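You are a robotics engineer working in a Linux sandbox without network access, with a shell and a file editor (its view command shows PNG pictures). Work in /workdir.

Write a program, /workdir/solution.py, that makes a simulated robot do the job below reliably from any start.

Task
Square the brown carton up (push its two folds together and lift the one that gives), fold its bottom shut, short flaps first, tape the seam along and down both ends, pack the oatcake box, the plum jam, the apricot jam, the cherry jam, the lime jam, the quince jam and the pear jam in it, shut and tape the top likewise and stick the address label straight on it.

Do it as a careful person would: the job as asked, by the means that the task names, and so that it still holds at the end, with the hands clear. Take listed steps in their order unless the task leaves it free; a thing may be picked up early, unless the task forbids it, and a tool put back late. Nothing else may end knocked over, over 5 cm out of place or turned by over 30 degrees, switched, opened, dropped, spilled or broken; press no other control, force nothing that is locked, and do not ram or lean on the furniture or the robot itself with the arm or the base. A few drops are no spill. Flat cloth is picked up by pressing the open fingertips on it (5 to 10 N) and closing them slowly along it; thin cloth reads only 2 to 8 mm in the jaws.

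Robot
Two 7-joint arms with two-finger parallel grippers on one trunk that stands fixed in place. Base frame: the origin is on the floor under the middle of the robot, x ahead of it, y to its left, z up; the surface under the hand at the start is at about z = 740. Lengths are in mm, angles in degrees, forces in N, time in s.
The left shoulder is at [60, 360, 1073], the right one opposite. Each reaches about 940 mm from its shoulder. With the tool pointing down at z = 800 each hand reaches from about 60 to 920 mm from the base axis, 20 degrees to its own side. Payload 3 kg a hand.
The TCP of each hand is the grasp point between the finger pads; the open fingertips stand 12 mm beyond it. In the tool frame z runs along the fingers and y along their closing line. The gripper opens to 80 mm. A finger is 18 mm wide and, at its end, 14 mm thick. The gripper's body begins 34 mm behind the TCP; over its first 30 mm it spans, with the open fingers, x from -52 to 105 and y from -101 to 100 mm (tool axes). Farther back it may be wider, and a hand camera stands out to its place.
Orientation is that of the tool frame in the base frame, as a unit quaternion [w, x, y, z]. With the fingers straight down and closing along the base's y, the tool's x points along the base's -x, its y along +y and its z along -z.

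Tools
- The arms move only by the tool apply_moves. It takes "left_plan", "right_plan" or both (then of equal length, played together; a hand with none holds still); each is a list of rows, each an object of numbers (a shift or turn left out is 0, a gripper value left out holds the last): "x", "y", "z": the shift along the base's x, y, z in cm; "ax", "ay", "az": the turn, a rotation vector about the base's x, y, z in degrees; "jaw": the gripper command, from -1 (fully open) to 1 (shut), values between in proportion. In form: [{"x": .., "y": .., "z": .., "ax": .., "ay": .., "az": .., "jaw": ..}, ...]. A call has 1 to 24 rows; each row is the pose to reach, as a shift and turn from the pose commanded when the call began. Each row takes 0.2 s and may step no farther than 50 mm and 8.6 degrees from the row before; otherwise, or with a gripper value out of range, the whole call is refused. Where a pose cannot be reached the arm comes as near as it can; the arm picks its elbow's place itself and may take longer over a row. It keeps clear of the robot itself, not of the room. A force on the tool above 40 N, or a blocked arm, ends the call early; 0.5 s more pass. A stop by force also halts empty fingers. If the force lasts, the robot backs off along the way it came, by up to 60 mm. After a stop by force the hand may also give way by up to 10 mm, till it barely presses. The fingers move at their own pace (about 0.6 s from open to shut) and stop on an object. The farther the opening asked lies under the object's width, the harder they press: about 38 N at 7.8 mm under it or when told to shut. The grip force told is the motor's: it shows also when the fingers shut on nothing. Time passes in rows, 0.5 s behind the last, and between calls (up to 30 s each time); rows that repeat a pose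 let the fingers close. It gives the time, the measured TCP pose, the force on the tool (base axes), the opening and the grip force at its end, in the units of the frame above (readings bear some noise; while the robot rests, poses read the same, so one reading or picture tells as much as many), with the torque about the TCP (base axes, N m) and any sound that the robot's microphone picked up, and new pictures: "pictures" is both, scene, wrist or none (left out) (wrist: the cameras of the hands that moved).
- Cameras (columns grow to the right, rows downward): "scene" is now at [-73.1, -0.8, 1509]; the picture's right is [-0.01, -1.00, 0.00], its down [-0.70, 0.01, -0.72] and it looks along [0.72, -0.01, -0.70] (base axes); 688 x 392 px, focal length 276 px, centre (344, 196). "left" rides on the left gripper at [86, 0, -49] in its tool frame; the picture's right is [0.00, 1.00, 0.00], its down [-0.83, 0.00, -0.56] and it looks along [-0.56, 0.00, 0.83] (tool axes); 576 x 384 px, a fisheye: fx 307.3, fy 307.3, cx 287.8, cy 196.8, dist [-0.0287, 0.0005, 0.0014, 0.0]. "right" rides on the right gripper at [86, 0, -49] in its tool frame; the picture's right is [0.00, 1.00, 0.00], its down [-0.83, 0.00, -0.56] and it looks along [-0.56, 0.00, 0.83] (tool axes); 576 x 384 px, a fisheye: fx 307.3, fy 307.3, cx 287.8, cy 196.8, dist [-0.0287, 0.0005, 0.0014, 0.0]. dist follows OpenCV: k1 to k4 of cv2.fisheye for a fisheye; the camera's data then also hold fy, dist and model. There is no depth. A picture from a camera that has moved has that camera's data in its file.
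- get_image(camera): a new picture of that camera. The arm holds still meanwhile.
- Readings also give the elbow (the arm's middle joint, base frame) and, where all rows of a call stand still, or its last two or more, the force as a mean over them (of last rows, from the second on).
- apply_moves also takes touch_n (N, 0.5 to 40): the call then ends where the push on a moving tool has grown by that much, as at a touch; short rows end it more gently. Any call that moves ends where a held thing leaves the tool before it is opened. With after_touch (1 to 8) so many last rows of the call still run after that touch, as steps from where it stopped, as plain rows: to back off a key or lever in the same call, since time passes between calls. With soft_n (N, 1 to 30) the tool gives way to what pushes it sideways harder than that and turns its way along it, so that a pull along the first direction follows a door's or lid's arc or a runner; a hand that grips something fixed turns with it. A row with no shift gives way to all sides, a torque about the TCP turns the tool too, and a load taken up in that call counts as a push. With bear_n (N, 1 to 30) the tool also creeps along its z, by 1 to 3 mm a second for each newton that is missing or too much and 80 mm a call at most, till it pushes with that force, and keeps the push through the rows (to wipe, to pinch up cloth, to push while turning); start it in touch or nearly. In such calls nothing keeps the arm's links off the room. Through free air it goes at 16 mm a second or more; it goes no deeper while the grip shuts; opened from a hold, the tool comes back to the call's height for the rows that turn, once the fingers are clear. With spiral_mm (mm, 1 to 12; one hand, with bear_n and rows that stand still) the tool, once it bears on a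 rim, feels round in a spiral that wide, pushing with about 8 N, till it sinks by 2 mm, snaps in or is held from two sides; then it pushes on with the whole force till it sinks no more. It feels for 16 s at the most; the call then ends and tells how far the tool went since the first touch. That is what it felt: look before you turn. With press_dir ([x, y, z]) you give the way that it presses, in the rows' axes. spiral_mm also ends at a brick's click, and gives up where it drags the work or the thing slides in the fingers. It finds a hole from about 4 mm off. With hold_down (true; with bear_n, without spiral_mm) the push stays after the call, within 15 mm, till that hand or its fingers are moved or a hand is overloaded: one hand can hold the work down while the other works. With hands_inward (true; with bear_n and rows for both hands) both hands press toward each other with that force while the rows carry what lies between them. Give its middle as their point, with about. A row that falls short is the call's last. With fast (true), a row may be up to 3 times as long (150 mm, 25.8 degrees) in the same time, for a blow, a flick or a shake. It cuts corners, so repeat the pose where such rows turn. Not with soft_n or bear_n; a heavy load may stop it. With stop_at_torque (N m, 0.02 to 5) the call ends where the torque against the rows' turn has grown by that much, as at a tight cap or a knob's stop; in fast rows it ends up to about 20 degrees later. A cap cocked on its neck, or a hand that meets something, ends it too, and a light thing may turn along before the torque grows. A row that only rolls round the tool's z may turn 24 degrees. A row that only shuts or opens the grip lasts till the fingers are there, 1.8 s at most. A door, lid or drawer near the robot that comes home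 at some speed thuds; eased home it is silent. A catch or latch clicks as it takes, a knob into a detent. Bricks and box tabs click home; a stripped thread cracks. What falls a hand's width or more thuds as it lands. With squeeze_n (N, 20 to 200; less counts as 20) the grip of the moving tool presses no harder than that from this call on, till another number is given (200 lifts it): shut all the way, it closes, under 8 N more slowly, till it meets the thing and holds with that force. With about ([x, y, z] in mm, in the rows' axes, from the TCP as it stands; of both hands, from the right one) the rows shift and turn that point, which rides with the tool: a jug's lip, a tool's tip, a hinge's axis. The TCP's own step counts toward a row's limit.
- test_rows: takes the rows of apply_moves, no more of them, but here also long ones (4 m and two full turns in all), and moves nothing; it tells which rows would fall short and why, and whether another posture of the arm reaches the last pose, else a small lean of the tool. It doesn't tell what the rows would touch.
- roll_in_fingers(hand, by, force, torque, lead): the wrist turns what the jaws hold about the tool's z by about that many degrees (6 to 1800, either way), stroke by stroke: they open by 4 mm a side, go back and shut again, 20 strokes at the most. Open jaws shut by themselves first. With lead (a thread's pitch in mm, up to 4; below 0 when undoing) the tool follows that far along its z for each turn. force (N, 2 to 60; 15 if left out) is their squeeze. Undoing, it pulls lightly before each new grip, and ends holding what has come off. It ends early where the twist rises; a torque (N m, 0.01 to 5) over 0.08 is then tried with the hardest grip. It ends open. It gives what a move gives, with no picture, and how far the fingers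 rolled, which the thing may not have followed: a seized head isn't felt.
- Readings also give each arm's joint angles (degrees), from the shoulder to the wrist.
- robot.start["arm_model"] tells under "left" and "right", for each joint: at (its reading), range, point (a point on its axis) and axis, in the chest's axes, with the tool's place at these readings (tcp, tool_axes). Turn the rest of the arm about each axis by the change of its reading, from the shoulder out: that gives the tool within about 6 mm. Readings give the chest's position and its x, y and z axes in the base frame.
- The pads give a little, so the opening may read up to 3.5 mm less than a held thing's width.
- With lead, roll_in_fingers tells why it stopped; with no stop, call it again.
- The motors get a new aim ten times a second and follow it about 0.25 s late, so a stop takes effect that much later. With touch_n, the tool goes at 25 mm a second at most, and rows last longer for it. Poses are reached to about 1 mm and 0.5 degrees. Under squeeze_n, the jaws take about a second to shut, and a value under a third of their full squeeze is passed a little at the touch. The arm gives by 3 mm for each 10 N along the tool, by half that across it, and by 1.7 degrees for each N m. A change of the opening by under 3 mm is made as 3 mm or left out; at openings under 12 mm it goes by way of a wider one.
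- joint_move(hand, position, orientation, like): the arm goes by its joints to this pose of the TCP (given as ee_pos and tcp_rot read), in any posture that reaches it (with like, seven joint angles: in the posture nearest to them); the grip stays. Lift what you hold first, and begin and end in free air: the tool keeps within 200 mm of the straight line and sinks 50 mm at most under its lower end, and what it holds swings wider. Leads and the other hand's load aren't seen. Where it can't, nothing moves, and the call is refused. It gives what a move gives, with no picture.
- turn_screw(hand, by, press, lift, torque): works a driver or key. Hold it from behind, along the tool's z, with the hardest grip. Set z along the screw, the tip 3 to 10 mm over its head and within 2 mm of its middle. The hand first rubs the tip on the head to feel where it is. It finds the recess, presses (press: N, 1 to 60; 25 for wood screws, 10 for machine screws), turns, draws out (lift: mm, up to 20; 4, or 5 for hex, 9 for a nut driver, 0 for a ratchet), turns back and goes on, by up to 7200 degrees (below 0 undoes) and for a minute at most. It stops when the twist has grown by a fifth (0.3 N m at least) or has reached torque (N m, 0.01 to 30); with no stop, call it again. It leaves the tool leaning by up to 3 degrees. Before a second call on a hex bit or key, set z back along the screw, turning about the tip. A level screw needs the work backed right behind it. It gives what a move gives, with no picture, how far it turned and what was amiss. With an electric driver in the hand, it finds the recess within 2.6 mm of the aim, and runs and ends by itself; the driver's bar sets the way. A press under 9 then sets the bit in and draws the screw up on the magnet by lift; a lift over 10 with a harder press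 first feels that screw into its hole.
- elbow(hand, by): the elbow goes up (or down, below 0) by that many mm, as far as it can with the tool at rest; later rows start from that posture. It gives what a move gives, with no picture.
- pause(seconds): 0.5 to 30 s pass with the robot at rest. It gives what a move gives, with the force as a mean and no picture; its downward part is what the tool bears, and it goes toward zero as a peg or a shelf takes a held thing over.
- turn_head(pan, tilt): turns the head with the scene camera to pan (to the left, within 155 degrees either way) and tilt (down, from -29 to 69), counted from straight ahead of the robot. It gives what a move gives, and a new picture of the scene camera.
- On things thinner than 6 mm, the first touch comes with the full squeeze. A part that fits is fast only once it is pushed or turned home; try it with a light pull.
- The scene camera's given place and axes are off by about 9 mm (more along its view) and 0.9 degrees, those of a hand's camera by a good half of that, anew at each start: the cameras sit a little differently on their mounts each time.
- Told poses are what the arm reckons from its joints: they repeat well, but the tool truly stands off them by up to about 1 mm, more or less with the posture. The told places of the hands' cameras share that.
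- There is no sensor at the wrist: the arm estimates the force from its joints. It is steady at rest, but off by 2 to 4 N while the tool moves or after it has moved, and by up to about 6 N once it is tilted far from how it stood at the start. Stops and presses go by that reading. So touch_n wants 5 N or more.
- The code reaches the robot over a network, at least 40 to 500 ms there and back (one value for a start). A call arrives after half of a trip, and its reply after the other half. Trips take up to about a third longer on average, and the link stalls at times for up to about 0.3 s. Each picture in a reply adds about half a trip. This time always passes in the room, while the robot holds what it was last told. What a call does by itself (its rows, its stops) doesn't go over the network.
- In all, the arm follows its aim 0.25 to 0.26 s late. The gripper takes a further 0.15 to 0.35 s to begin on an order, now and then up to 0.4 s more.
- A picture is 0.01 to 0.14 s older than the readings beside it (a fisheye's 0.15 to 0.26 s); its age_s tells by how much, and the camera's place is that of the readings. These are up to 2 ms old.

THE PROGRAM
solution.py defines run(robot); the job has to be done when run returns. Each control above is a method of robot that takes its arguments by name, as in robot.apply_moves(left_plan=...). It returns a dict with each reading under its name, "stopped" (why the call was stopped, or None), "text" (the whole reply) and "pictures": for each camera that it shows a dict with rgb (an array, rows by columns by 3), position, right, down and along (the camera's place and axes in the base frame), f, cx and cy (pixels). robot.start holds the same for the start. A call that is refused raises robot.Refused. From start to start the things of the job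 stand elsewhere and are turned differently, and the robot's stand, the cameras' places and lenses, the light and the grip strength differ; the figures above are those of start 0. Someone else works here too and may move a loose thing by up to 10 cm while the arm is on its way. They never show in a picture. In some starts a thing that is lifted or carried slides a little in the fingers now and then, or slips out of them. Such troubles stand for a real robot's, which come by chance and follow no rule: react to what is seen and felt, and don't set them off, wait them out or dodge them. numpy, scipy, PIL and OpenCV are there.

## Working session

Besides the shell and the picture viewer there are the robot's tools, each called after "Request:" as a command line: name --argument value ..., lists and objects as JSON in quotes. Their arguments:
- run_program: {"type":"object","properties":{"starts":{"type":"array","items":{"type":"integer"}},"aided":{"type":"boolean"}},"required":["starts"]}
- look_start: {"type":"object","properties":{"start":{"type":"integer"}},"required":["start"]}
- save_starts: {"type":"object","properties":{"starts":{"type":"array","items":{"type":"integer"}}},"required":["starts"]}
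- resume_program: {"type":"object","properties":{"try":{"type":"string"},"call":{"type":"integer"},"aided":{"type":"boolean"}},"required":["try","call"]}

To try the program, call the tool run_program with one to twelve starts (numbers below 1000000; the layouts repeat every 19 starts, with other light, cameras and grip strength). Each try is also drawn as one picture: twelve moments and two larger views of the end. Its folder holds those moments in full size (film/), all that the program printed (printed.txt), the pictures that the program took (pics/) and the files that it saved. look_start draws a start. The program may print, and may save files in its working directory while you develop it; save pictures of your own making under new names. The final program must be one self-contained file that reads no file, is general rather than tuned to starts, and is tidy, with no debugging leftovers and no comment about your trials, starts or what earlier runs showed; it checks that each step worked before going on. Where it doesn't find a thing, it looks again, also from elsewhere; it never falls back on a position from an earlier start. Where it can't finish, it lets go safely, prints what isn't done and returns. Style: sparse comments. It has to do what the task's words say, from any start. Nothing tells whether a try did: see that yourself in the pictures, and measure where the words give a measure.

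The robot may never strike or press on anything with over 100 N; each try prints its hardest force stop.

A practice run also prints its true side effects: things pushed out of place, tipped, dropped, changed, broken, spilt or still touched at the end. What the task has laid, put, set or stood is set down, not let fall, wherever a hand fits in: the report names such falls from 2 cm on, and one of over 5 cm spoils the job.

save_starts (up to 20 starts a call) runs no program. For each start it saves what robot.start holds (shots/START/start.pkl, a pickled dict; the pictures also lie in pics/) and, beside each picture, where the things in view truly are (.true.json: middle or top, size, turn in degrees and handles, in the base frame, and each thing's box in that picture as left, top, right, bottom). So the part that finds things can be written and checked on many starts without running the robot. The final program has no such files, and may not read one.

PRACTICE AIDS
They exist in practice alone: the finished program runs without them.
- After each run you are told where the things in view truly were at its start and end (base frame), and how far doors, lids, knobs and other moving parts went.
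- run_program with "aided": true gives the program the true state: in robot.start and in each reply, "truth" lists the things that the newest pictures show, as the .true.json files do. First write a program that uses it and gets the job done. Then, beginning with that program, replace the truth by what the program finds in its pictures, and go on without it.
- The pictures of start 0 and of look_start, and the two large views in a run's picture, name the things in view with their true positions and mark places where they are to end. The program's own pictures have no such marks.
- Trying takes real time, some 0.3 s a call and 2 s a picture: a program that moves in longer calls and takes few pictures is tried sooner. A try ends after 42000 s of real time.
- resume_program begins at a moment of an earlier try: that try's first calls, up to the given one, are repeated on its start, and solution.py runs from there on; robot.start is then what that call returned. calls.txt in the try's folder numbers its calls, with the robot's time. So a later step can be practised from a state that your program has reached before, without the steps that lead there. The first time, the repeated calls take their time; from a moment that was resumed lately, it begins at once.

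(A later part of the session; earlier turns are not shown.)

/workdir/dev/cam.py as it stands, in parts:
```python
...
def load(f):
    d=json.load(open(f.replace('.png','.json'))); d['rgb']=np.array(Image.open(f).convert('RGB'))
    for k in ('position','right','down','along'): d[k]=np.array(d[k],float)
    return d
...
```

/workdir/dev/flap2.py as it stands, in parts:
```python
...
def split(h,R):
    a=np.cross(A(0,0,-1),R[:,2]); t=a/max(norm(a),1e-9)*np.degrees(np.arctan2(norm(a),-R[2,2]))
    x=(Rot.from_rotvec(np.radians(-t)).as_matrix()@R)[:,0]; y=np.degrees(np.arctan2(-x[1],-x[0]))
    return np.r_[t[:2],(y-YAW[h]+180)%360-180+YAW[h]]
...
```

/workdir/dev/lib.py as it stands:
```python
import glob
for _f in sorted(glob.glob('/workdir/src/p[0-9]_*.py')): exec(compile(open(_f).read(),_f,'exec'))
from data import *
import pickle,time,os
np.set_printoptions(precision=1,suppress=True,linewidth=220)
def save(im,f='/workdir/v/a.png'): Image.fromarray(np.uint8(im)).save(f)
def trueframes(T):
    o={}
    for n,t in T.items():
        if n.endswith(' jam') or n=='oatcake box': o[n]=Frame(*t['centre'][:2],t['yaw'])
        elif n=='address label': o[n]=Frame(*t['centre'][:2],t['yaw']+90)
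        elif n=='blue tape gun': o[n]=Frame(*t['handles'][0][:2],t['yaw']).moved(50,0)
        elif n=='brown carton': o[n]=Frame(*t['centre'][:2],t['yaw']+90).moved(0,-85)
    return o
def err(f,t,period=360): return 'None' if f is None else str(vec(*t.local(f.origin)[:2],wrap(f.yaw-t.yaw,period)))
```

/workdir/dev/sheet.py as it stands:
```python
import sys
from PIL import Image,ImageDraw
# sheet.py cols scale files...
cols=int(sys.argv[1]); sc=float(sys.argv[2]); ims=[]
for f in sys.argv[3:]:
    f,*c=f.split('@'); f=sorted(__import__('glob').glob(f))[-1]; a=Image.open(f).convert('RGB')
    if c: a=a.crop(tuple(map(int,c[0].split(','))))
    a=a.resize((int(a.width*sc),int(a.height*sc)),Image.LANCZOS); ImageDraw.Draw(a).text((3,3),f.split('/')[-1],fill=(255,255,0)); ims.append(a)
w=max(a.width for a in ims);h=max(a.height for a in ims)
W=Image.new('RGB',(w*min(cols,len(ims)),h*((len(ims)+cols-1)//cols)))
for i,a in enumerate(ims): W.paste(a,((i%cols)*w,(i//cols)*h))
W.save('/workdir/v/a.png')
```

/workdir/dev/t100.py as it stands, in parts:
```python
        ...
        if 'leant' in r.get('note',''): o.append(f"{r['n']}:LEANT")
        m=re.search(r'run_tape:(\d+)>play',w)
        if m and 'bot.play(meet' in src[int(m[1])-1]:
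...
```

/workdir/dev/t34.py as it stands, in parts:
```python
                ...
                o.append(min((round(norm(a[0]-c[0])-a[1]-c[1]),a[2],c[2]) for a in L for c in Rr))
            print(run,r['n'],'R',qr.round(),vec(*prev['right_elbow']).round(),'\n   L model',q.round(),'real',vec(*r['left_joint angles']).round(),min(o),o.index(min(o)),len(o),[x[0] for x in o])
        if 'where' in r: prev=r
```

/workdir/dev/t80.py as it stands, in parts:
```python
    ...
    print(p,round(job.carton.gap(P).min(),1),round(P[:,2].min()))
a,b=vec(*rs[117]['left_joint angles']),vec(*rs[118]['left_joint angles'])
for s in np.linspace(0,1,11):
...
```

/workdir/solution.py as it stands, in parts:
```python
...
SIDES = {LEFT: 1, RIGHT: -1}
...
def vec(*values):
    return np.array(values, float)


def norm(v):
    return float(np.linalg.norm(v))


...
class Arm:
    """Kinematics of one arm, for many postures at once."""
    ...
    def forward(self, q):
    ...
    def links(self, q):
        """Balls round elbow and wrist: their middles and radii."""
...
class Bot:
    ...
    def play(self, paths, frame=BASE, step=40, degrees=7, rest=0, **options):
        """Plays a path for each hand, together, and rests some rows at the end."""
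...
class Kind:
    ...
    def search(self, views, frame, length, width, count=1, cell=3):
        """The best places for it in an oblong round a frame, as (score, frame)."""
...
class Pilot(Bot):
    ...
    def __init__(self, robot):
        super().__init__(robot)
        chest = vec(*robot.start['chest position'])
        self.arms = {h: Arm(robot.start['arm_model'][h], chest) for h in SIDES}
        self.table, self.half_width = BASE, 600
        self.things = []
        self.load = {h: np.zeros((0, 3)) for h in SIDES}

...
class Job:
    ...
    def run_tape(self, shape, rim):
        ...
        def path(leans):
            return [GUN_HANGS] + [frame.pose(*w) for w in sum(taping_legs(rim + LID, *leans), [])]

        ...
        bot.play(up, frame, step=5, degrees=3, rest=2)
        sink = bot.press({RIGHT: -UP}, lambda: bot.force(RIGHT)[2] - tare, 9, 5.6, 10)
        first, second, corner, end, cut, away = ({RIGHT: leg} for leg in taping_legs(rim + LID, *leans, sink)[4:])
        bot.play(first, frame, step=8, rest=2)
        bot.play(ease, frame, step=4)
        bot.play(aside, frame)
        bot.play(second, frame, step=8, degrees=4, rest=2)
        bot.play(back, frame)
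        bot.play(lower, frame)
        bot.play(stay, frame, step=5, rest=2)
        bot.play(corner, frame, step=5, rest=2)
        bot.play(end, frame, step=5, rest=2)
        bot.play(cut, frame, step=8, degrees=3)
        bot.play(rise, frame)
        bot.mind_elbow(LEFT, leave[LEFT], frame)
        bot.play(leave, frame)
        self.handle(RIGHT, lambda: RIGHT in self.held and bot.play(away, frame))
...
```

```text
truly, at the start (base frame, mm): oatcake box middle [719.0, 250.0, 770.0], turned 57.0 degrees; brown carton inside top [675.0, 70.0, 828.0], turned -90.0 degrees; plum jam middle [765.0, 368.0, 772.0], turned 77.0 degrees; apricot jam middle [563.0, 234.0, 772.0], turned 22.0 degrees; cherry jam middle [625.0, 432.0, 772.0], turned -41.0 degrees; lime jam middle [599.0, -341.0, 772.0], turned 100.0 degrees; quince jam middle [593.0, -466.0, 772.0], turned -20.0 degrees; pear jam middle [690.0, -287.0, 772.0], turned -75.0 degrees; address label middle [845.0, 295.0, 815.0], turned -90.0 degrees; brown carton back bottom flap middle [626.0, -100.0, 752.0], turned to 0.0 degrees (shut 90.0, open 0.0); brown carton back wall middle [720.0, -100.0, 752.0], turned to 178.0 degrees (shut 90.0, open 0.0); brown carton left bottom flap middle [630.0, 105.0, 749.0], turned to 0.0 degrees (shut 90.0, open 0.0); brown carton front bottom flap middle [626.0, 70.0, 742.0], turned to 0.0 degrees (shut 90.0, open 0.0); brown carton left wall middle [720.0, 105.0, 749.0], turned to 2.0 degrees (shut 90.0, open 0.0); brown carton back top flap middle [814.0, -100.0, 752.0], turned to 0.0 degrees (shut 90.0, open 0.0); label feeder middle [871.0, 295.0, 777.0], turned -90.0 degrees
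truly, at the end (base frame, mm): brown carton middle [701.0, -45.0, 792.0], turned -103.0 degrees; address label middle [845.0, 295.0, 815.0], turned -90.0 degrees; blue tape gun middle [664.0, 193.0, 958.0], turned -102.0 degrees; brown carton back top flap middle [574.0, -16.0, 843.0], turned to 90.1 degrees (shut 90.0, open 0.0); brown carton front top flap middle [659.0, -35.0, 843.0], turned to 90.0 degrees (shut 90.0, open 0.0); brown carton left top flap middle [634.0, 51.0, 839.0], turned to 89.8 degrees (shut 90.0, open 0.0); brown carton back wall middle [532.0, -6.0, 792.0], turned to 90.1 degrees (shut 90.0, open 0.0); brown carton left wall middle [644.0, 93.0, 792.0], turned to 89.9 degrees (shut 90.0, open 0.0); label feeder middle [871.0, 295.0, 777.0], turned -90.0 degrees
truly, parts that move: brown carton back bottom flap turns from 90 (shut) to 0 (open) degrees: 0 at the start, 0 to 90.2 on the way, 90 at the end; brown carton back wall turns from 90 (shut) to 0 (open) degrees: 178 at the start, 45 to 178 on the way, 90.1 at the end; brown carton left bottom flap turns from 90 (shut) to 0 (open) degrees: 0 at the start, 0 to 101.2 on the way, 89.7 at the end; brown carton front bottom flap turns from 90 (shut) to 0 (open) degrees: 0 at the start, 0 to 90.3 on the way, 90 at the end; brown carton left wall turns from 90 (shut) to 0 (open) degrees: 2 at the start, 2 to 135 on the way, 89.9 at the end; brown carton back top flap turns from 90 (shut) to 0 (open) degrees: 0 at the start, -39.7 to 90.1 on the way, 90.1 at the end; brown carton left top flap turns from 90 (shut) to 0 (open) degrees: 0 at the start, -111.6 to 101.6 on the way, 89.8 at the end; brown carton right bottom flap turns from 90 (shut) to 0 (open) degrees: -0 at the start, -0 to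 100.8 on the way, 89.7 at the end
FAIL 10 taping the top 432 <lambda>:1937>tape:1763>run_tape:1813>play:239>send:255 Stopped('a pose is out of reach')

start 134: the program ran to its end; ended at 1180 s after 528 calls; force stops 1, the hardest at 49 N; side effects: none; picture: runs/123_start134/film.png
truly, at the start (base frame, mm): brown carton middle [706.0, 50.0, 742.0], turned -90.0 degrees; oatcake box middle [757.0, 382.0, 770.0], turned -108.0 degrees; brown carton inside top [661.0, 50.0, 828.0], turned -90.0 degrees; plum jam middle [760.0, 281.0, 772.0], turned -65.0 degrees; apricot jam middle [591.0, 350.0, 772.0], turned -82.0 degrees; cherry jam middle [689.0, 275.0, 772.0], turned 2.0 degrees; lime jam middle [620.0, -370.0, 772.0], turned -77.0 degrees; quince jam middle [569.0, -447.0, 772.0], turned 28.0 degrees; pear jam middle [690.0, -287.0, 772.0], turned -75.0 degrees; address label middle [845.0, 295.0, 815.0], turned -90.0 degrees; brown carton back bottom flap middle [611.0, -120.0, 752.0], turned to 0.0 degrees (shut 90.0, open 0.0); brown carton back wall middle [705.0, -120.0, 752.0], turned to 178.0 degrees (shut 90.0, open 0.0); brown carton front bottom flap middle [612.0, 50.0, 742.0], turned to 0.0 degrees (shut 90.0, open 0.0); brown carton left bottom flap middle [616.0, 85.0, 749.0], turned to 0.0 degrees (shut 90.0, open 0.0); brown carton left wall middle [706.0, 85.0, 749.0], turned to 2.0 degrees (shut 90.0, open 0.0); label feeder middle [871.0, 295.0, 777.0], turned -90.0 degrees
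truly, at the end (base frame, mm): brown carton middle [704.0, -41.0, 792.0], turned -100.0 degrees; address label middle [663.0, -33.0, 845.0], turned 169.0 degrees; brown carton right top flap middle [605.0, -103.0, 839.0], turned to 89.9 degrees (shut 90.0, open 0.0); brown carton right wall middle [597.0, -146.0, 792.0], turned to 89.9 degrees (shut 90.0, open 0.0); brown carton left top flap middle [632.0, 52.0, 839.0], turned to 89.9 degrees (shut 90.0, open 0.0); brown carton left wall middle [640.0, 94.0, 792.0], turned to 89.9 degrees (shut 90.0, open 0.0); brown carton back top flap middle [575.0, -18.0, 843.0], turned to 90.1 degrees (shut 90.0, open 0.0); brown carton front top flap middle [661.0, -33.0, 843.0], turned to 90.1 degrees (shut 90.0, open 0.0); brown carton back wall middle [533.0, -11.0, 792.0], turned to 90.1 degrees (shut 90.0, open 0.0); blue tape gun middle [837.0, -369.0, 769.0], turned 11.0 degrees; label feeder middle [871.0, 295.0, 777.0], turned -90.0 degrees
truly, parts that move: brown carton back bottom flap turns from 90 (shut) to 0 (open) degrees: 0 at the start, 0 to 90 on the way, 90 at the end; brown carton back wall turns from 90 (shut) to 0 (open) degrees: 178 at the start, 45 to 178 on the way, 90.1 at the end; brown carton front bottom flap turns from 90 (shut) to 0 (open) degrees: 0 at the start, 0 to 90.1 on the way, 90 at the end; brown carton left bottom flap turns from 90 (shut) to 0 (open) degrees: 0 at the start, 0 to 101.5 on the way, 89.7 at the end; brown carton left wall turns from 90 (shut) to 0 (open) degrees: 2 at the start, 2 to 135 on the way, 89.9 at the end; brown carton back top flap turns from 90 (shut) to 0 (open) degrees: 0 at the start, -39.3 to 90.2 on the way, 90.1 at the end; brown carton left top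 flap turns from 90 (shut) to 0 (open) degrees: 0 at the start, -111.8 to 102.6 on the way, 89.9 at the end; brown carton right bottom flap turns from 90 (shut) to 0 (open) degrees: -0 at the start, -0 to 100.7 on the way, 89.7 at the end
done 528 1228

start 135: the program ran to its end; ended at 1109 s after 501 calls; force stops 0; side effects: none; picture: runs/123_start135/film.png
truly, at the start (base frame, mm): oatcake box middle [702.0, 441.0, 770.0], turned 43.0 degrees; brown carton inside top [675.0, 70.0, 828.0], turned -90.0 degrees; plum jam middle [598.0, 283.0, 772.0], turned 46.0 degrees; apricot jam middle [742.0, 327.0, 772.0], turned -59.0 degrees; cherry jam middle [753.0, 247.0, 772.0], turned 27.0 degrees; lime jam middle [595.0, -256.0, 772.0], turned 14.0 degrees; quince jam middle [587.0, -429.0, 772.0], turned 86.0 degrees; pear jam middle [690.0, -287.0, 772.0], turned -75.0 degrees; address label middle [845.0, 295.0, 815.0], turned -90.0 degrees; brown carton back bottom flap middle [626.0, -100.0, 752.0], turned to 0.0 degrees (shut 90.0, open 0.0); brown carton right bottom flap middle [630.0, -135.0, 745.0], turned to -0.0 degrees (shut 90.0, open 0.0); brown carton back wall middle [720.0, -100.0, 752.0], turned to 178.0 degrees (shut 90.0, open 0.0); brown carton back top flap middle [814.0, -100.0, 752.0], turned to 0.0 degrees (shut 90.0, open 0.0); brown carton left bottom flap middle [630.0, 105.0, 749.0], turned to 0.0 degrees (shut 90.0, open 0.0); brown carton front bottom flap middle [626.0, 70.0, 742.0], turned to 0.0 degrees (shut 90.0, open 0.0); blue tape gun middle [834.0, -371.0, 769.0], turned 10.0 degrees
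truly, at the end (base frame, mm): brown carton middle [704.0, -43.0, 792.0], turned -100.0 degrees; address label middle [663.0, -38.0, 845.0], turned 170.0 degrees; brown carton right top flap middle [605.0, -105.0, 839.0], turned to 89.9 degrees (shut 90.0, open 0.0); brown carton right wall middle [597.0, -148.0, 792.0], turned to 89.9 degrees (shut 90.0, open 0.0); brown carton left top flap middle [632.0, 50.0, 839.0], turned to 89.9 degrees (shut 90.0, open 0.0); brown carton left wall middle [640.0, 92.0, 792.0], turned to 89.9 degrees (shut 90.0, open 0.0); brown carton back top flap middle [576.0, -20.0, 843.0], turned to 90.2 degrees (shut 90.0, open 0.0); brown carton front top flap middle [662.0, -35.0, 843.0], turned to 90.2 degrees (shut 90.0, open 0.0); brown carton back wall middle [533.0, -13.0, 792.0], turned to 90.1 degrees (shut 90.0, open 0.0); blue tape gun middle [833.0, -373.0, 769.0], turned 10.0 degrees; label feeder middle [871.0, 295.0, 777.0], turned -90.0 degrees
truly, parts that move: brown carton back bottom flap turns from 90 (shut) to 0 (open) degrees: 0 at the start, 0 to 90.2 on the way, 90 at the end; brown carton right bottom flap turns from 90 (shut) to 0 (open) degrees: -0 at the start, -0 to 100.4 on the way, 89.7 at the end; brown carton back wall turns from 90 (shut) to 0 (open) degrees: 178 at the start, 45 to 178 on the way, 90.1 at the end; brown carton back top flap turns from 90 (shut) to 0 (open) degrees: 0 at the start, -39.2 to 90.3 on the way, 90.2 at the end; brown carton left bottom flap turns from 90 (shut) to 0 (open) degrees: 0 at the start, 0 to 101.4 on the way, 89.7 at the end; brown carton front bottom flap turns from 90 (shut) to 0 (open) degrees: 0 at the start, 0 to 90.3 on the way, 90 at the end; brown carton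 left wall turns from 90 (shut) to 0 (open) degrees: 2 at the start, 2 to 135 on the way, 89.9 at the end; brown carton left top flap turns from 90 (shut) to 0 (open) degrees: 0 at the start, -112 to 101.4 on the way, 89.9 at the end
done 501 1144

start 136: the program ran to its end; ended at 1162 s after 514 calls; force stops 0; side effects: none; picture: runs/123_start136/film.png
truly, at the start (base frame, mm): brown carton middle [689.0, 77.0, 742.0], turned -90.0 degrees; oatcake box middle [792.0, 326.0, 770.0], turned 31.0 degrees; brown carton inside top [644.0, 77.0, 828.0], turned -90.0 degrees; plum jam middle [791.0, 431.0, 772.0], turned -152.0 degrees; apricot jam middle [599.0, 344.0, 772.0], turned -104.0 degrees; cherry jam middle [680.0, 261.0, 772.0], turned 135.0 degrees; lime jam middle [598.0, -289.0, 772.0], turned -91.0 degrees; quince jam middle [630.0, -396.0, 772.0], turned -7.0 degrees; pear jam middle [684.0, -254.0, 772.0], turned -79.0 degrees; address label middle [940.0, 268.0, 815.0], turned -81.0 degrees; brown carton back bottom flap middle [595.0, -93.0, 752.0], turned to 0.0 degrees (shut 90.0, open 0.0); brown carton back wall middle [689.0, -93.0, 752.0], turned to 178.0 degrees (shut 90.0, open 0.0); brown carton left bottom flap middle [598.0, 112.0, 749.0], turned to 0.0 degrees (shut 90.0, open 0.0); brown carton back top flap middle [783.0, -92.0, 752.0], turned to 0.0 degrees (shut 90.0, open 0.0); brown carton left wall middle [688.0, 112.0, 749.0], turned to 2.0 degrees (shut 90.0, open 0.0); brown carton front bottom flap middle [595.0, 77.0, 742.0], turned to 0.0 degrees (shut 90.0, open 0.0)
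truly, at the end (base frame, mm): brown carton middle [710.0, -46.0, 792.0], turned -100.0 degrees; address label middle [668.0, -38.0, 845.0], turned 170.0 degrees; brown carton right top flap middle [610.0, -108.0, 839.0], turned to 89.9 degrees (shut 90.0, open 0.0); brown carton right wall middle [603.0, -151.0, 792.0], turned to 89.8 degrees (shut 90.0, open 0.0); brown carton left top flap middle [638.0, 47.0, 839.0], turned to 89.9 degrees (shut 90.0, open 0.0); brown carton left wall middle [645.0, 89.0, 792.0], turned to 89.8 degrees (shut 90.0, open 0.0); brown carton back top flap middle [581.0, -23.0, 843.0], turned to 90.2 degrees (shut 90.0, open 0.0); brown carton front top flap middle [667.0, -38.0, 843.0], turned to 90.2 degrees (shut 90.0, open 0.0); brown carton back wall middle [538.0, -16.0, 792.0], turned to 90.2 degrees (shut 90.0, open 0.0); blue tape gun middle [861.0, -354.0, 769.0], turned 0.0 degrees
truly, parts that move: brown carton back bottom flap turns from 90 (shut) to 0 (open) degrees: 0 at the start, 0 to 90.2 on the way, 90 at the end; brown carton back wall turns from 90 (shut) to 0 (open) degrees: 178 at the start, 45 to 178 on the way, 90.2 at the end; brown carton left bottom flap turns from 90 (shut) to 0 (open) degrees: 0 at the start, 0 to 101.7 on the way, 89.7 at the end; brown carton back top flap turns from 90 (shut) to 0 (open) degrees: 0 at the start, -40.3 to 90.3 on the way, 90.2 at the end; brown carton left wall turns from 90 (shut) to 0 (open) degrees: 2 at the start, 2 to 135 on the way, 89.8 at the end; brown carton front bottom flap turns from 90 (shut) to 0 (open) degrees: 0 at the start, 0 to 90.2 on the way, 90 at the end; brown carton left top flap turns from 90 (shut) to 0 (open) degrees: 0 at the start,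 -112.1 to 102.1 on the way, 89.9 at the end; brown carton right bottom flap turns from 90 (shut) to 0 (open) degrees: -0 at the start, -0 to 100.9 on the way, 89.7 at the end
done 514 1179

start 137: the program ran to its end; ended at 1152 s after 526 calls; force stops 0; side effects: none; picture: runs/123_start137/film.png
truly, at the start (base frame, mm): oatcake box middle [758.0, 281.0, 770.0], turned -168.0 degrees; brown carton inside top [675.0, 120.0, 828.0], turned -90.0 degrees; plum jam middle [640.0, 406.0, 772.0], turned 178.0 degrees; apricot jam middle [551.0, 381.0, 772.0], turned 174.0 degrees; cherry jam middle [608.0, 544.0, 772.0], turned 68.0 degrees; lime jam middle [584.0, -194.0, 772.0], turned 36.0 degrees; quince jam middle [609.0, -327.0, 772.0], turned -90.0 degrees; pear jam middle [786.0, -193.0, 772.0], turned -55.0 degrees; address label middle [825.0, 399.0, 815.0], turned -84.0 degrees; brown carton left bottom flap middle [630.0, 155.0, 749.0], turned to 0.0 degrees (shut 90.0, open 0.0); brown carton back bottom flap middle [626.0, -50.0, 752.0], turned to 0.0 degrees (shut 90.0, open 0.0); brown carton right bottom flap middle [630.0, -85.0, 745.0], turned to -0.0 degrees (shut 90.0, open 0.0); brown carton front bottom flap middle [626.0, 120.0, 742.0], turned to 0.0 degrees (shut 90.0, open 0.0); brown carton left wall middle [720.0, 155.0, 749.0], turned to 2.0 degrees (shut 90.0, open 0.0); label feeder middle [851.0, 402.0, 777.0], turned -84.0 degrees; brown carton left top flap middle [810.0, 155.0, 749.0], turned to 0.0 degrees (shut 90.0, open 0.0)
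truly, at the end (base frame, mm): brown carton middle [703.0, -42.0, 792.0], turned -100.0 degrees; address label middle [661.0, -35.0, 845.0], turned 170.0 degrees; brown carton right top flap middle [604.0, -104.0, 839.0], turned to 89.8 degrees (shut 90.0, open 0.0); brown carton right wall middle [596.0, -147.0, 792.0], turned to 89.9 degrees (shut 90.0, open 0.0); brown carton back top flap middle [575.0, -19.0, 843.0], turned to 90.0 degrees (shut 90.0, open 0.0); brown carton front top flap middle [661.0, -34.0, 843.0], turned to 90.0 degrees (shut 90.0, open 0.0); brown carton back wall middle [532.0, -12.0, 792.0], turned to 90.1 degrees (shut 90.0, open 0.0); brown carton left wall middle [639.0, 93.0, 792.0], turned to 89.9 degrees (shut 90.0, open 0.0); brown carton left top flap middle [631.0, 51.0, 839.0], turned to 89.8 degrees (shut 90.0, open 0.0); label feeder middle [851.0, 402.0, 777.0], turned -84.0 degrees; blue tape gun middle [844.0, -351.0, 769.0], turned 14.0 degrees
truly, parts that move: brown carton left bottom flap turns from 90 (shut) to 0 (open) degrees: 0 at the start, 0 to 101.5 on the way, 89.7 at the end; brown carton back bottom flap turns from 90 (shut) to 0 (open) degrees: 0 at the start, 0 to 90.3 on the way, 90 at the end; brown carton right bottom flap turns from 90 (shut) to 0 (open) degrees: -0 at the start, -0 to 100.6 on the way, 89.8 at the end; brown carton front bottom flap turns from 90 (shut) to 0 (open) degrees: 0 at the start, 0 to 90.3 on the way, 90 at the end; brown carton left wall turns from 90 (shut) to 0 (open) degrees: 2 at the start, 2 to 135 on the way, 89.9 at the end; brown carton left top flap turns from 90 (shut) to 0 (open) degrees: 0 at the start, -112 to 101.4 on the way, 89.8 at the end; brown carton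 back wall turns from 90 (shut) to 0 (open) degrees: 178 at the start, 45 to 178 on the way, 90.1 at the end; brown carton back top flap turns from 90 (shut) to 0 (open) degrees: 0 at the start, -40.2 to 90.1 on the way, 90 at the end
done 526 1193

start 139: the program ran to its end; ended at 1176 s after 519 calls; force stops 0; side effects: none; picture: runs/123_start139/film.png
truly, at the start (base frame, mm): brown carton middle [720.0, 70.0, 742.0], turned -90.0 degrees; oatcake box middle [779.0, 420.0, 770.0], turned -142.0 degrees; brown carton inside top [675.0, 70.0, 828.0], turned -90.0 degrees; plum jam middle [603.0, 416.0, 772.0], turned 20.0 degrees; apricot jam middle [761.0, 245.0, 772.0], turned -80.0 degrees; cherry jam middle [673.0, 249.0, 772.0], turned -170.0 degrees; lime jam middle [611.0, -329.0, 772.0], turned 79.0 degrees; quince jam middle [556.0, -448.0, 772.0], turned 168.0 degrees; pear jam middle [690.0, -287.0, 772.0], turned -75.0 degrees; address label middle [845.0, 295.0, 815.0], turned -90.0 degrees; brown carton back bottom flap middle [626.0, -100.0, 752.0], turned to 0.0 degrees (shut 90.0, open 0.0); brown carton right bottom flap middle [630.0, -135.0, 745.0], turned to -0.0 degrees (shut 90.0, open 0.0); brown carton back wall middle [720.0, -100.0, 752.0], turned to 178.0 degrees (shut 90.0, open 0.0); brown carton back top flap middle [814.0, -100.0, 752.0], turned to 0.0 degrees (shut 90.0, open 0.0); brown carton front bottom flap middle [626.0, 70.0, 742.0], turned to 0.0 degrees (shut 90.0, open 0.0); brown carton left bottom flap middle [630.0, 105.0, 749.0], turned to 0.0 degrees (shut 90.0, open 0.0)
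truly, at the end (base frame, mm): brown carton middle [709.0, -44.0, 792.0], turned -100.0 degrees; address label middle [668.0, -34.0, 845.0], turned 170.0 degrees; brown carton right top flap middle [609.0, -106.0, 839.0], turned to 89.8 degrees (shut 90.0, open 0.0); brown carton right wall middle [601.0, -148.0, 792.0], turned to 89.9 degrees (shut 90.0, open 0.0); brown carton left top flap middle [637.0, 49.0, 839.0], turned to 89.8 degrees (shut 90.0, open 0.0); brown carton left wall middle [645.0, 92.0, 792.0], turned to 89.9 degrees (shut 90.0, open 0.0); brown carton back top flap middle [580.0, -21.0, 843.0], turned to 90.0 degrees (shut 90.0, open 0.0); brown carton front top flap middle [666.0, -36.0, 843.0], turned to 90.0 degrees (shut 90.0, open 0.0); brown carton back wall middle [538.0, -13.0, 792.0], turned to 90.1 degrees (shut 90.0, open 0.0); blue tape gun middle [837.0, -370.0, 769.0], turned 10.0 degrees; label feeder middle [870.0, 295.0, 777.0], turned -91.0 degrees
truly, parts that move: brown carton back bottom flap turns from 90 (shut) to 0 (open) degrees: 0 at the start, 0 to 90.3 on the way, 90 at the end; brown carton right bottom flap turns from 90 (shut) to 0 (open) degrees: -0 at the start, -0 to 100.6 on the way, 89.7 at the end; brown carton back wall turns from 90 (shut) to 0 (open) degrees: 178 at the start, 45.2 to 178 on the way, 90.1 at the end; brown carton back top flap turns from 90 (shut) to 0 (open) degrees: 0 at the start, -39.2 to 90.1 on the way, 90 at the end; brown carton front bottom flap turns from 90 (shut) to 0 (open) degrees: 0 at the start, 0 to 90.2 on the way, 90 at the end; brown carton left bottom flap turns from 90 (shut) to 0 (open) degrees: 0 at the start, 0 to 101.6 on the way, 89.7 at the end; brown carton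 left wall turns from 90 (shut) to 0 (open) degrees: 2 at the start, 2 to 134.8 on the way, 89.9 at the end; brown carton left top flap turns from 90 (shut) to 0 (open) degrees: 0 at the start, -111.3 to 101.7 on the way, 89.8 at the end
done 519 1227
```

```bash
cd /workdir; python3 dev/lg.py 123_start114 400 415 | cut -c1-420; echo; python3 dev/lg.py 123_start131 'REFIND|FALLEN|THINGS|MARGIN|FAIL' | cut -c1-300; echo; python3 dev/lg.py 123_start133 405 434 | cut -c1-330
```

```text
400 apply shut:1753>perform:1668>play:239 l[663 128 893]F[0 2 2]w80 r[587 -181 893]F[0 -1 2]w80 
401 apply shut:1753>perform:1668>play:239 l[657 99 839]F[2 0 7]w80 r[594 -151 839]F[2 2 5]w80 
402 apply shut:1753>perform:1668>play:239 l[668 147 978]F[0 0 0]w80 r[581 -200 978]F[0 0 0]w80 
403 apply travel:2058>travel:785>play:239 l[675 218 1035]F[1 0 0]w80 r[555 -266 1035]F[0 0 1]w80 
404 pause inspect:1357>look:1263>rest:259 l[675 218 1035]F[1 0 0]w80 r[555 -266 1035]F[0 0 1]w80 
405 get_i shut:1741>inspect:1357>look:1264  
406 get_i shut:1741>inspect:1357>look:1264  
406 CARTON top 2 guess (615.0, -24.2, -14.0) [50, 50, -16, -18] got (614.5, -24.5, -13.8) [40, 42, -18, -18] 0.69 true (616.0, -23.5, -13.8) [44, 43, -18, -18] [89.9]
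407 apply travel:2058>travel:785>play:239 l[626 189 1034]F[0 2 0]w80 r[609 -235 1035]F[0 0 0]w80 
408 apply travel:2058>travel:785>play:239 l[580 162 1035]F[2 1 -1]w80 r[649 -212 1035]F[2 2 2]w80 
409 apply shut:1750>perform:1668>play:239 l[579 157 897]F[2 1 1]w80 r[650 -207 897]F[0 2 1]w80 
410 apply shut:1750>perform:1668>play:239 l[564 93 858]F[1 1 11]w80 r[666 -142 859]F[-1 4 11]w80 
411 apply shut:1750>perform:1668>play:239 l[590 88 875]F[-14 8 31]w49 r[640 -137 876]F[10 2 21]w50 
412 apply shut:1750>perform:1668>play:239 l[596 87 872]F[-3 5 8]w37 r[636 -137 872]F[3 2 8]w29 row 7 (left hand): passed its limit at 55 N 
413 apply back_out:1661>shift:269>play:239 l[598 94 889]F[0 2 1]w18 r[634 -144 888]F[2 2 3]w18 row 3 (right hand): the held thing left the tool
413 FAIL <lambda>:1936>shut:1750>perform:1670>back_out:1661>shift:269>play:239>send:253>check_stop:265 Slipped('a thing slipped out of the fingers')
414 get_i   
415 get_i   

20 THINGS [('oatca', 714, 481, 71), ('label', 1083, 120, -39), ('tape ', 802, -395, 27), ('flat ', 685, 36, 6), ('plum ', 615, 304, 0), ('quinc', 614, -434, 0), ('lime ', 599, -222, 0), ('cherr', 705, 310, 0), ('apric', 632, 417, 0), ('pear ', 717, -195, 0)] table 530 35 -0.0 600.0
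73 REFIND label False  moved 0.0 err [ 166.4 -126.6  -43.2]
334 FALLEN quince jam False (614, -434, 0) true [614.0, -433.0, 772.0] scores [0.8, 0.44]
354 REFIND pear jam True  moved 97.7 err [-2.2 -0.7  0. ]
356 FAIL pack:1847><genexpr>:1847>handle:1492><lambda>:1847>stow:1852>fetch:1595>require:31 Trouble('the pear jam is out of reach')

405 apply set_out:795>change_posture:820>play:239 l[710 169 1085]F[-2 0 3]w0 r[570 -20 1220]F[0 -1 -4]w22 
406 apply set_out:795>change_posture:825>play:239 l[710 169 1085]F[-1 0 3]w0 r[570 -20 1220]F[0 -2 -4]w22 
407 joint set_out:795>change_posture:829>reposture:297 l[710 169 1086]F[-2 0 3]w0 r[570 -20 1220]F[1 -2 -4]w22 
408 apply travel:2058>travel:785>play:239 l[710 169 1085]F[-2 0 3]w0 r[570 -20 1220]F[0 -2 -4]w22 
409 apply handle:1492>get_ready:1789>play:239 l[710 10 1085]F[-1 -1 2]w0 r[570 -20 1220]F[0 -1 -3]w22 
410 apply handle:1492>get_ready:1790>play:239 l[611 10 1085]F[4 2 1]w0 r[568 -20 1221]F[-4 -2 -1]w22 
411 apply handle:1492>get_ready:1791>play:239 l[633 200 1086]F[0 0 3]w0 r[570 -20 1221]F[2 -1 -3]w22 
412 apply handle:1492>get_ready:1793>play:239 l[634 200 1085]F[-1 0 3]w0 r[563 -272 1080]F[-1 -3 -4]w22 
413 apply travel:2058>travel:785>play:239 l[632 118 1024]F[-1 -1 2]w80 r[563 -272 1080]F[1 -3 -3]w22 
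414 apply travel:2058>travel:785>play:239 l[630 41 967]F[-1 -1 0]w80 r[563 -272 1080]F[1 -4 -3]w22 
415 apply tape:1763>run_tape:1799>play:239 l[630 40 916]F[-1 -2 2]w80 r[563 -271 1080]F[-1 -3 -4]w22 
416 apply tape:1763>run_tape:1800>play:239 l[631 40 861]F[0 1 9]w40 r[563 -272 1080]F[-1 -3 -5]w22 
417 apply tape:1763>run_tape:1802>play:239 l[631 40 860]F[0 0 8]w40 r[553 -317 920]F[2 -3 -4]w22 
418 apply tape:1763>run_tape:1804>play:239 l[630 40 860]F[0 0 8]w40 r[560 -285 920]F[-2 -10 -5]w22 heard: rip
419 apply tape:1763>run_tape:1805>play:239 l[630 40 860]F[1 0 7]w40 r[564 -267 1004]F[1 -2 -3]w22 heard: snap, rip, rip
420 apply tape:1763>run_tape:1805>play:239 l[630 40 860]F[1 0 7]w40 r[581 -191 1032]F[0 -3 -4]w22 
421 apply press:291>shift:269>play:239 l[631 40 860]F[2 0 6]w40 r[581 -191 1032]F[0 -4 0]w22 
422 apply press:291>shift:269>play:239 l[631 40 860]F[2 0 6]w40 r[581 -191 1031]F[0 -5 2]w22 heard: rip
423 apply press:291>shift:269>play:239 l[631 40 860]F[2 0 6]w40 r[581 -191 1031]F[0 -4 2]w22 
424 apply press:291>shift:269>play:239 l[631 40 860]F[2 0 6]w40 r[581 -191 1031]F[0 -3 5]w22 
425 apply tape:1763>run_tape:1808>play:239 l[631 40 860]F[2 0 6]w40 r[600 -102 1033]F[0 -3 5]w22 heard: rip, rip, rip
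426 apply tape:1763>run_tape:1809>play:239 l[630 40 868]F[0 -2 0]w40 r[600 -102 1033]F[1 -3 4]w22 
427 apply tape:1763>run_tape:1810>play:239 l[658 384 1146]F[-1 -2 0]w80 r[600 -102 1033]F[-2 -3 6]w22 
428 apply tape:1763>run_tape:1811>play:239 l[658 384 1147]F[0 -2 0]w80 r[628 27 1040]F[-1 -4 8]w22 heard: rip, rip
429 apply tape:1763>run_tape:1811>play:239 l[658 384 1146]F[0 -2 0]w80 r[655 155 1025]F[2 -3 5]w22 heard: rip, rip
430 apply tape:1763>run_tape:1811>play:239 l[658 384 1146]F[-1 -1 0]w80 r[673 237 958]F[1 -2 0]w22 
431 apply tape:1763>run_tape:1812>play:239 l[588 -60 1033]F[0 0 2]w80 r[672 237 958]F[-1 -2 -1]w22 
432 apply tape:1763>run_tape:1813>play:239 l[600 -74 916]F[1 0 -1]w80 r[673 237 958]F[0 -3 0]w22 left hand out of reach, approached as far as the arm can: row 4 (row 4: the arm would meet the other arm; short by 38.0 mm and 0.0 degrees)
432 FAIL <lambda>:1937>tape:1763>run_tape:1813>play:239>send:255 Stopped('a pose is out of reach')
433 get_i   
434 get_i   
```

```bash
cd /workdir/dev; python3 t100.py 123 | cut -c1-300; cat t95.py t86.py t94.py
```

```text
114 L0 shuttbot+1 tapinbot+1 79:oatcake~37 lean34@41 273:oatcake~38 412:STOP 413:FAIL <lambda>:1936>shu
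122 L8 tapinbot+1 tapintop+1 lean34@38 299:slip lean34@38 snap:up snap:end
125 L11 tapintop+1 lean49@20 476:slip 481:pear~29 lean49@20 snap:end
127 L13 tapintop+1 lean36@33 lean36@33 snap:up snap:end
131 L17 lean35@34 330:slip 354:pear~97 355:back 356:FAIL pack:1847><genexp
132 L18 tapintop+1 58:slip 81:apricot? lean35@35 236:apricot? 238:LEANT 239:LEANT 240:LEANT lean35@35 snap:up snap:end
133 L0 79:oatcake? lean35@42 lean35@43 snap:up 432:FAIL <lambda>:1937>tap
134 L1 shutttop+1 tapintop+1 65:pear~75 lean44@28 382:STOP lean43@28 snap:up snap:end
135 L2 tapintop+1 83:cherry? lean34@41 lean34@41 snap:up snap:end
136 L3 tapintop+1 79:plum? lean34@41 lean34@41 snap:up snap:end
137 L4 tapintop+1 lean35@33 270:plum? 273:plum~82 lean34@33 snap:up snap:end
139 L6 tapintop+1 77:oatcake? lean49@23 lean49@22 snap:end
import json,glob,sys,re,numpy as np
np.set_printoptions(precision=0,suppress=True)
for f in sorted(sum((glob.glob(f'/workdir/runs/{a}*/log.jsonl') for a in sys.argv[1:]),[])):
    src=open(f.replace('log.jsonl','solution.py')).read().split('\n'); o={}
    print(f)
    for r in map(json.loads,open(f)):
        m=re.search(r'shut:(\d+)>perform:\d+>play',r.get('where',''))
        if m and 'tuck' in src[int(m[1])-1]:
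            print(r['n'],r['tag'][13:16],np.array(r['left_ee_pos']),np.array(r['left_contact_force']),r['left_gripper_width'],r['left_finger_force'],'|',np.array(r['right_contact_force']),r['right_gripper_width'],r['right_finger_force'],(r['stopped'] or '')[:80])
import json,sys,re,numpy as np
np.set_printoptions(precision=0,suppress=True,linewidth=220)
run,a,b=sys.argv[1],int(sys.argv[2]),int(sys.argv[3]); h=sys.argv[4] if len(sys.argv)>4 else 'right'
last=None
for r in map(json.loads,open(f'/workdir/runs/{run}/log.jsonl')):
    if a<=r['n']<=b:
        if r['call']=='say': print(r['n'],r['text'][:150])
        elif h+'_ee_pos' in r:
            q=np.array(r[h+'_joint angles'])
            if last is None or abs(q-last).max()>4: print(r['n'],r['call'][:6],re.sub(r':\d+','',r['where'])[-52:],np.array(r[h+'_ee_pos']),q,r['note'][:60])
            last=q
import json,sys,numpy as np
from scipy.spatial.transform import Rotation as Ro
np.set_printoptions(precision=2,suppress=True)
run,tag=sys.argv[1:3]
L=[r for r in map(json.loads,open(f'/workdir/runs/{run}/log.jsonl')) if 'run_tape' in r.get('where','') and 'get_ready' not in r['where'] and 'return_gun' not in r['where'] and 'right_ee_pos' in r and tag in r['tag']]
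for r in L:
    w,x,y,z=r['right_tcp_rot']; R=Ro.from_quat([x,y,z,w]).as_matrix()
    print(r['n'],r['where'].split('run_tape:')[1][:4],np.array(r['right_ee_pos']).round(),np.array(r['right_contact_force']).round(),'x',R[:,0].round(2),r['right_gripper_width'],r['right_finger_force'],np.array(r['right_joint angles']).round(),r['note'][:60])
```

```bash
cd /workdir/dev; python3 t86.py 123_start133 398 434 right; echo; python3 t86.py 123_start133 398 434 left; cat > t101.py <<'E'
import json,glob,sys,re,numpy as np
np.set_printoptions(precision=0,suppress=True,linewidth=220)
for f in sorted(sum((glob.glob(f'/workdir/runs/{a}*/log.jsonl') for a in sys.argv[1:]),[])):
    src=open(f.replace('log.jsonl','solution.py')).read().split('\n')
    for r in map(json.loads,open(f)):
        m=re.search(r'run_tape:(\d+)>play',r.get('where',''))
        if m and 'play(lower' in src[int(m[1])-1]:
            print(f.split('/')[3],r['tag'][11:14],'L',np.array(r['left_joint angles']),np.array(r['left_elbow']),'R',np.array(r['right_joint angles']),np.array(r['right_elbow']),r['note'][:40])
E
python3 t101.py 123 116 | grep top
```

```text
398 apply_ pe>run_tape>handle>get_ready>take_gun>pick>take>play [ 795. -397.  801.] [ 12.  50. -16.  90.  31.  30. -34.] 
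401 apply_ _tape>handle>get_ready>take_gun>pick>take>shift>play [ 794. -397.  858.] [ 14.  44. -19.  92.  29.  34. -32.] 
404 apply_ >get_ready>travel>travel>set_out>change_posture>play [ 688. -200. 1090.] [ 54.   9. -35. 116. -58.  42. -39.] 
405 apply_ >get_ready>travel>travel>set_out>change_posture>play [ 570.  -20. 1220.] [  71.   -8.  -26.  131. -127.   60.  -45.] 
407 joint_ ready>travel>travel>set_out>change_posture>reposture [ 570.  -20. 1220.] [  -1.  -10.   42.  130. -124.   52.  -40.] 
412 apply_ tape>run_tape>handle>get_ready>play [ 563. -272. 1080.] [  -8.  -14.   29.  155. -140.   64.    0.] 
417 apply_ tape>run_tape>play [ 553. -317.  920.] [ -12.   18.   27.  157. -150.   93.   25.] 
418 apply_ tape>run_tape>play [ 560. -285.  920.] [  -9.   19.   29.  154. -146.   94.   22.] heard: rip
419 apply_ tape>run_tape>play [ 564. -267. 1004.] [  -8.    2.   32.  155. -140.   79.   13.] heard: snap, rip, rip
420 apply_ tape>run_tape>play [ 581. -191. 1032.] [  -4.    4.   35.  148. -134.   78.  -12.] 
425 apply_ tape>run_tape>play [ 600. -102. 1033.] [   2.   14.   38.  137. -130.   84.  -21.] heard: rip, rip, rip
428 apply_ tape>run_tape>play [ 628.   27. 1040.] [  13.   29.   37.  118. -130.   87.  -60.] heard: rip, rip
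429 apply_ tape>run_tape>play [ 655.  155. 1025.] [  25.   47.   36.   92. -133.   86.  -87.] heard: rip, rip
430 apply_ tape>run_tape>play [673. 237. 958.] [  36.   65.   31.   66. -134.   79. -124.] 
432 FAIL <lambda>:1937>tape:1763>run_tape:1813>play:239>send:255 Stopped('a pose is out of reach')

398 apply_ pe>run_tape>handle>get_ready>take_gun>pick>take>play [ 672.  219. 1030.] [-26.  20.  40. 104.   1.  61. -91.] 
402 apply_ e>run_tape>handle>get_ready>begin>travel>travel>play [ 692.  193. 1060.] [-26.  22.  35. 102.  40.  62. -14.] 
403 apply_ e>run_tape>handle>get_ready>begin>travel>travel>play [ 710.  169. 1086.] [-29.  30.  35.  99.  67.  72.  60.] 
409 apply_ tape>run_tape>handle>get_ready>play [ 710.   10. 1085.] [-14.  35.  39.  94.  71.  57.  62.] 
410 apply_ tape>run_tape>handle>get_ready>play [ 611.   10. 1085.] [-21.  18.  44. 115.  84.  58.  53.] 
411 apply_ tape>run_tape>handle>get_ready>play [ 633.  200. 1086.] [-37.  16.  36. 116.  72.  77.  53.] 
413 apply_ tape>run_tape>begin>travel>travel>play [ 632.  118. 1024.] [-25.  18.  40. 115.  51.  54. -29.] 
414 apply_ tape>run_tape>begin>travel>travel>play [630.  41. 967.] [-15.  29.  43. 108.  12.  45. -87.] 
415 apply_ tape>run_tape>play [630.  40. 916.] [-13.  34.  41. 108.  10.  40. -87.] 
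416 apply_ tape>run_tape>play [631.  40. 861.] [-11.  40.  38. 109.   8.  34. -89.] 
427 apply_ tape>run_tape>play [ 658.  384. 1146.] [ -34.    8.   33.   98.   -2.   75. -103.] 
431 apply_ tape>run_tape>play [ 588.  -60. 1033.] [  2.  30.  44.  92. -20.  66. -52.] 
432 apply_ tape>run_tape>play [600. -74. 916.] [-15.  84.  90.  88. -83.  88. -29.] left hand out of reach, approached as far as the arm can: ro
432 FAIL <lambda>:1937>tape:1763>run_tape:1813>play:239>send:255 Stopped('a pose is out of reach')
116_start110 top L [ 20.  58.  30.  63. -26.  64. -51.] [ 334.  218. 1179.] R [  53.   61.   -8.   62. -110.   58. -114.] [ 258. -113. 1152.] 
116_start115 top L [-10.  70.  72.  86. -67.  73. -31.] [ 375.  337. 1156.] R [  36.   63.   30.   68. -134.   78. -122.] [ 289. -141. 1152.] 
116_start116 top L [ 10.  44.  34.  91. -27.  52. -47.] [ 317.  266. 1251.] R [  54.   60.    1.   65. -112.   67. -116.] [ 243. -104. 1159.] 
116_start117 top L [ -8.  66.  66.  85. -61.  69. -34.] [ 369.  325. 1172.] R [  37.   62.   28.   68. -132.   77. -121.] [ 288. -140. 1154.] 
116_start121 top L [ -3.  58.  56.  86. -50.  63. -37.] [ 356.  307. 1201.] R [  42.   62.   21.   66. -127.   74. -120.] [ 276. -128. 1154.] 
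116_start126 top L [  4.  49.  43.  89. -36.  56. -42.] [ 333.  283. 1234.] R [  56.   60.   -4.   65. -110.   64. -116.] [ 238. -100. 1161.] 
116_start129 top L [ 18.  57.  32.  67. -27.  63. -52.] [ 335.  226. 1187.] R [  53.   62.   -8.   61. -109.   58. -115.] [ 259. -112. 1148.] 
116_start130 top L [  6.  48.  41.  89. -34.  55. -44.] [ 330.  278. 1237.] R [  56.   60.   -3.   66. -110.   65. -115.] [ 238. -101. 1163.] 
123_start122 top L [-11.  71.  73.  87. -68.  73. -31.] [ 376.  342. 1153.] R [  37.   64.   30.   67. -134.   78. -122.] [ 288. -139. 1148.] 
123_start125 top L [  7.  62.  49.  69. -44.  67. -42.] [ 356.  263. 1173.] R [  48.   61.    3.   63. -119.   61. -115.] [ 266. -121. 1155.] 
123_start127 top L [-10.  71.  72.  85. -68.  74. -32.] [ 376.  335. 1150.] R [  37.   63.   29.   67. -132.   77. -122.] [ 288. -139. 1151.] 
123_start132 top L [  3.  50.  45.  89. -38.  56. -42.] [ 336.  286. 1232.] R [  48.   60.   10.   67. -119.   71. -117.] [ 259. -116. 1161.] 
123_start133 top L [-15.  84.  90.  88. -83.  88. -29.] [ 385.  362. 1108.] R [  36.   65.   31.   66. -133.   79. -123.] [ 290. -139. 1143.] left hand out of reach, approached as fa
123_start134 top L [  2.  51.  46.  89. -40.  57. -40.] [ 339.  290. 1228.] R [  45.   60.   16.   67. -124.   73. -119.] [ 267. -123. 1160.] 
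123_start135 top L [  7.  48.  39.  89. -32.  55. -44.] [ 327.  274. 1240.] R [  50.   59.    7.   68. -117.   69. -116.] [ 252. -113. 1167.] 
123_start136 top L [ -8.  67.  68.  85. -63.  70. -32.] [ 371.  327. 1166.] R [  36.   63.   30.   67. -134.   77. -122.] [ 290. -141. 1150.] 
123_start137 top L [-11.  70.  72.  86. -68.  73. -31.] [ 375.  340. 1156.] R [  37.   63.   29.   68. -133.   77. -122.] [ 287. -140. 1154.] 
123_start139 top L [ -9.  68.  69.  85. -64.  71. -32.] [ 372.  331. 1164.] R [  36.   64.   29.   67. -133.   78. -122.] [ 289. -140. 1149.] 
```

```bash
cd /workdir; ls runs/123_start133/film | head -20; python3 dev/sheet.py 2 1 "runs/123_start133/film/*1[12]*" 
```

```text
00_0s.png
01_38s.png
02_80s.png
03_121s.png
04_176s.png
05_251s.png
06_318s.png
07_443s.png
08_617s.png
09_764s.png
10_895s.png
11_1020s.png
```

```bash
cd /workdir/dev; cat t6.py | head -40; cat > t102.py <<'E'
import json,glob,sys,re,numpy as np,pickle
sys.path.insert(0,'/workdir/dev')
from t6 import *
np.set_printoptions(precision=0,suppress=True,linewidth=220)
st=pickle.load(open('/workdir/shots/200/start.pkl','rb'))
arms={h:Arm(st['arm_model'][h],vec(*st['chest position'])) for h in SIDES}
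def chainpts(h,q):
    tcp,R,P,X=arms[h].forward(q[None]); B,_=arms[h].links(q[None])
    return dict(sh=P[0,1],up=P[0,2],el=P[0,3],bend=B[0,1],wr=P[0,4],j7=P[0,6],tcp=tcp[0])
def seg(a,b,c,d):
    t=np.linspace(0,1,30)[:,None]; A=a+(b-a)*t; C=c+(d-c)*t; D=np.linalg.norm(A[:,None]-C,axis=2); i,j=np.unravel_index(D.argmin(),D.shape); return D.min(),round(i/29,1),round(j/29,1)
for f in sorted(sum((glob.glob(f'/workdir/runs/{a}*/log.jsonl') for a in sys.argv[1:]),[])):
    src=open(f.replace('log.jsonl','solution.py')).read().split('\n')
    for r in map(json.loads,open(f)):
        m=re.search(r'run_tape:(\d+)>play',r.get('where',''))
        if m and 'play(lower' in src[int(m[1])-1] and 'top' in r['tag']:
            L,R=(chainpts(h,np.array(r[h+'_joint angles'])) for h in SIDES); k=list(L)
            o=sorted((seg(L[k[i]],L[k[i+1]],R[k[j]],R[k[j+1]]),k[i],k[j]) for i in range(6) for j in range(6))[:3]
            print(f.split('/')[3],[(round(a[0]),a[1],a[2],b,c) for a,b,c in o])
print(L,R)
E
python3 t102.py 123
```

```text
from lib import *
import io
def thaw(run,i):
    f=glob.glob(f'/workdir/runs/{run}/state{i}_*.pkl')[0]
    class U(pickle.Unpickler):
        def persistent_load(s,k): return None if k=='robot' else Job if k=='DevJob' else globals()[k]
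    return U(open(f,'rb')).load()
def view_of(job,p): return View(p,job.green[p['hand']],job.mounts[p['hand']])
def draw(v,P,col=(255,0,0),im=None):
    im=v.rgb.copy()*1.6 if im is None else im
    for u in v.project(P): cv2.circle(im,tuple(np.int32(u*16)),12,col,-1,shift=4)
    return np.clip(im,0,255)
if __name__=='__main__':
  ims=[]
  for run,ns in (('068_start0',(129,)),('068_start3',(140,147))):
    job=thaw(run,1)
    TT={}
    for p in pics(run):
        TT.update(p['truth'])
        if p['rec']['n'] in ns:
            v=view_of(job,p); T=trueframes(TT); g=T['blue tape gun']; ims.append(draw(v,g.points(GUN.P)))
  save(np.hstack(ims))
123_start122 [(129, np.float64(0.7), np.float64(0.8), 'bend', 'bend'), (145, np.float64(0.6), np.float64(0.1), 'bend', 'wr'), (177, np.float64(0.0), np.float64(0.6), 'wr', 'bend')]
123_start125 [(119, np.float64(0.6), np.float64(0.8), 'bend', 'bend'), (150, np.float64(0.6), np.float64(0.0), 'bend', 'wr'), (208, np.float64(0.0), np.float64(0.8), 'wr', 'bend')]
123_start127 [(126, np.float64(0.6), np.float64(0.8), 'bend', 'bend'), (142, np.float64(0.5), np.float64(0.0), 'bend', 'wr'), (179, np.float64(0.0), np.float64(0.6), 'wr', 'bend')]
123_start132 [(129, np.float64(0.7), np.float64(0.7), 'bend', 'bend'), (179, np.float64(0.6), np.float64(0.0), 'bend', 'wr'), (187, np.float64(0.0), np.float64(0.7), 'wr', 'bend')]
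123_start133 [(130, np.float64(0.6), np.float64(0.9), 'bend', 'bend'), (134, np.float64(0.5), np.float64(0.2), 'bend', 'wr'), (174, np.float64(0.0), np.float64(0.6), 'wr', 'bend')]
123_start134 [(128, np.float64(0.7), np.float64(0.7), 'bend', 'bend'), (178, np.float64(0.6), np.float64(0.0), 'bend', 'wr'), (184, np.float64(0.0), np.float64(0.7), 'wr', 'bend')]
123_start135 [(128, np.float64(0.6), np.float64(0.7), 'bend', 'bend'), (183, np.float64(0.7), np.float64(0.0), 'bend', 'wr'), (192, np.float64(0.0), np.float64(0.7), 'wr', 'bend')]
123_start136 [(128, np.float64(0.7), np.float64(0.8), 'bend', 'bend'), (150, np.float64(0.6), np.float64(0.0), 'bend', 'wr'), (177, np.float64(0.0), np.float64(0.6), 'wr', 'bend')]
123_start137 [(128, np.float64(0.7), np.float64(0.8), 'bend', 'bend'), (146, np.float64(0.6), np.float64(0.0), 'bend', 'wr'), (178, np.float64(0.0), np.float64(0.6), 'wr', 'bend')]
123_start139 [(128, np.float64(0.7), np.float64(0.8), 'bend', 'bend'), (150, np.float64(0.6), np.float64(0.0), 'bend', 'wr'), (177, np.float64(0.0), np.float64(0.6), 'wr', 'bend')]
{'sh': array([  60.,  360., 1073.]), 'up': array([ 349.,  405., 1191.]), 'el': array([ 372.,  331., 1163.]), 'bend': array([ 446.,  349., 1196.]), 'wr': array([ 581.,    8., 1083.]), 'j7': array([614., -77., 978.]), 'tcp': array([613., -80., 878.])} {'sh': array([  60., -360., 1073.]), 'up': array([ 287., -192., 1213.]), 'el': array([ 289., -140., 1149.]), 'bend': array([ 343., -120., 1208.]), 'wr': array([458., 181., 999.]), 'j7': array([572., 246., 954.]), 'tcp': array([672., 239., 959.])}
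```

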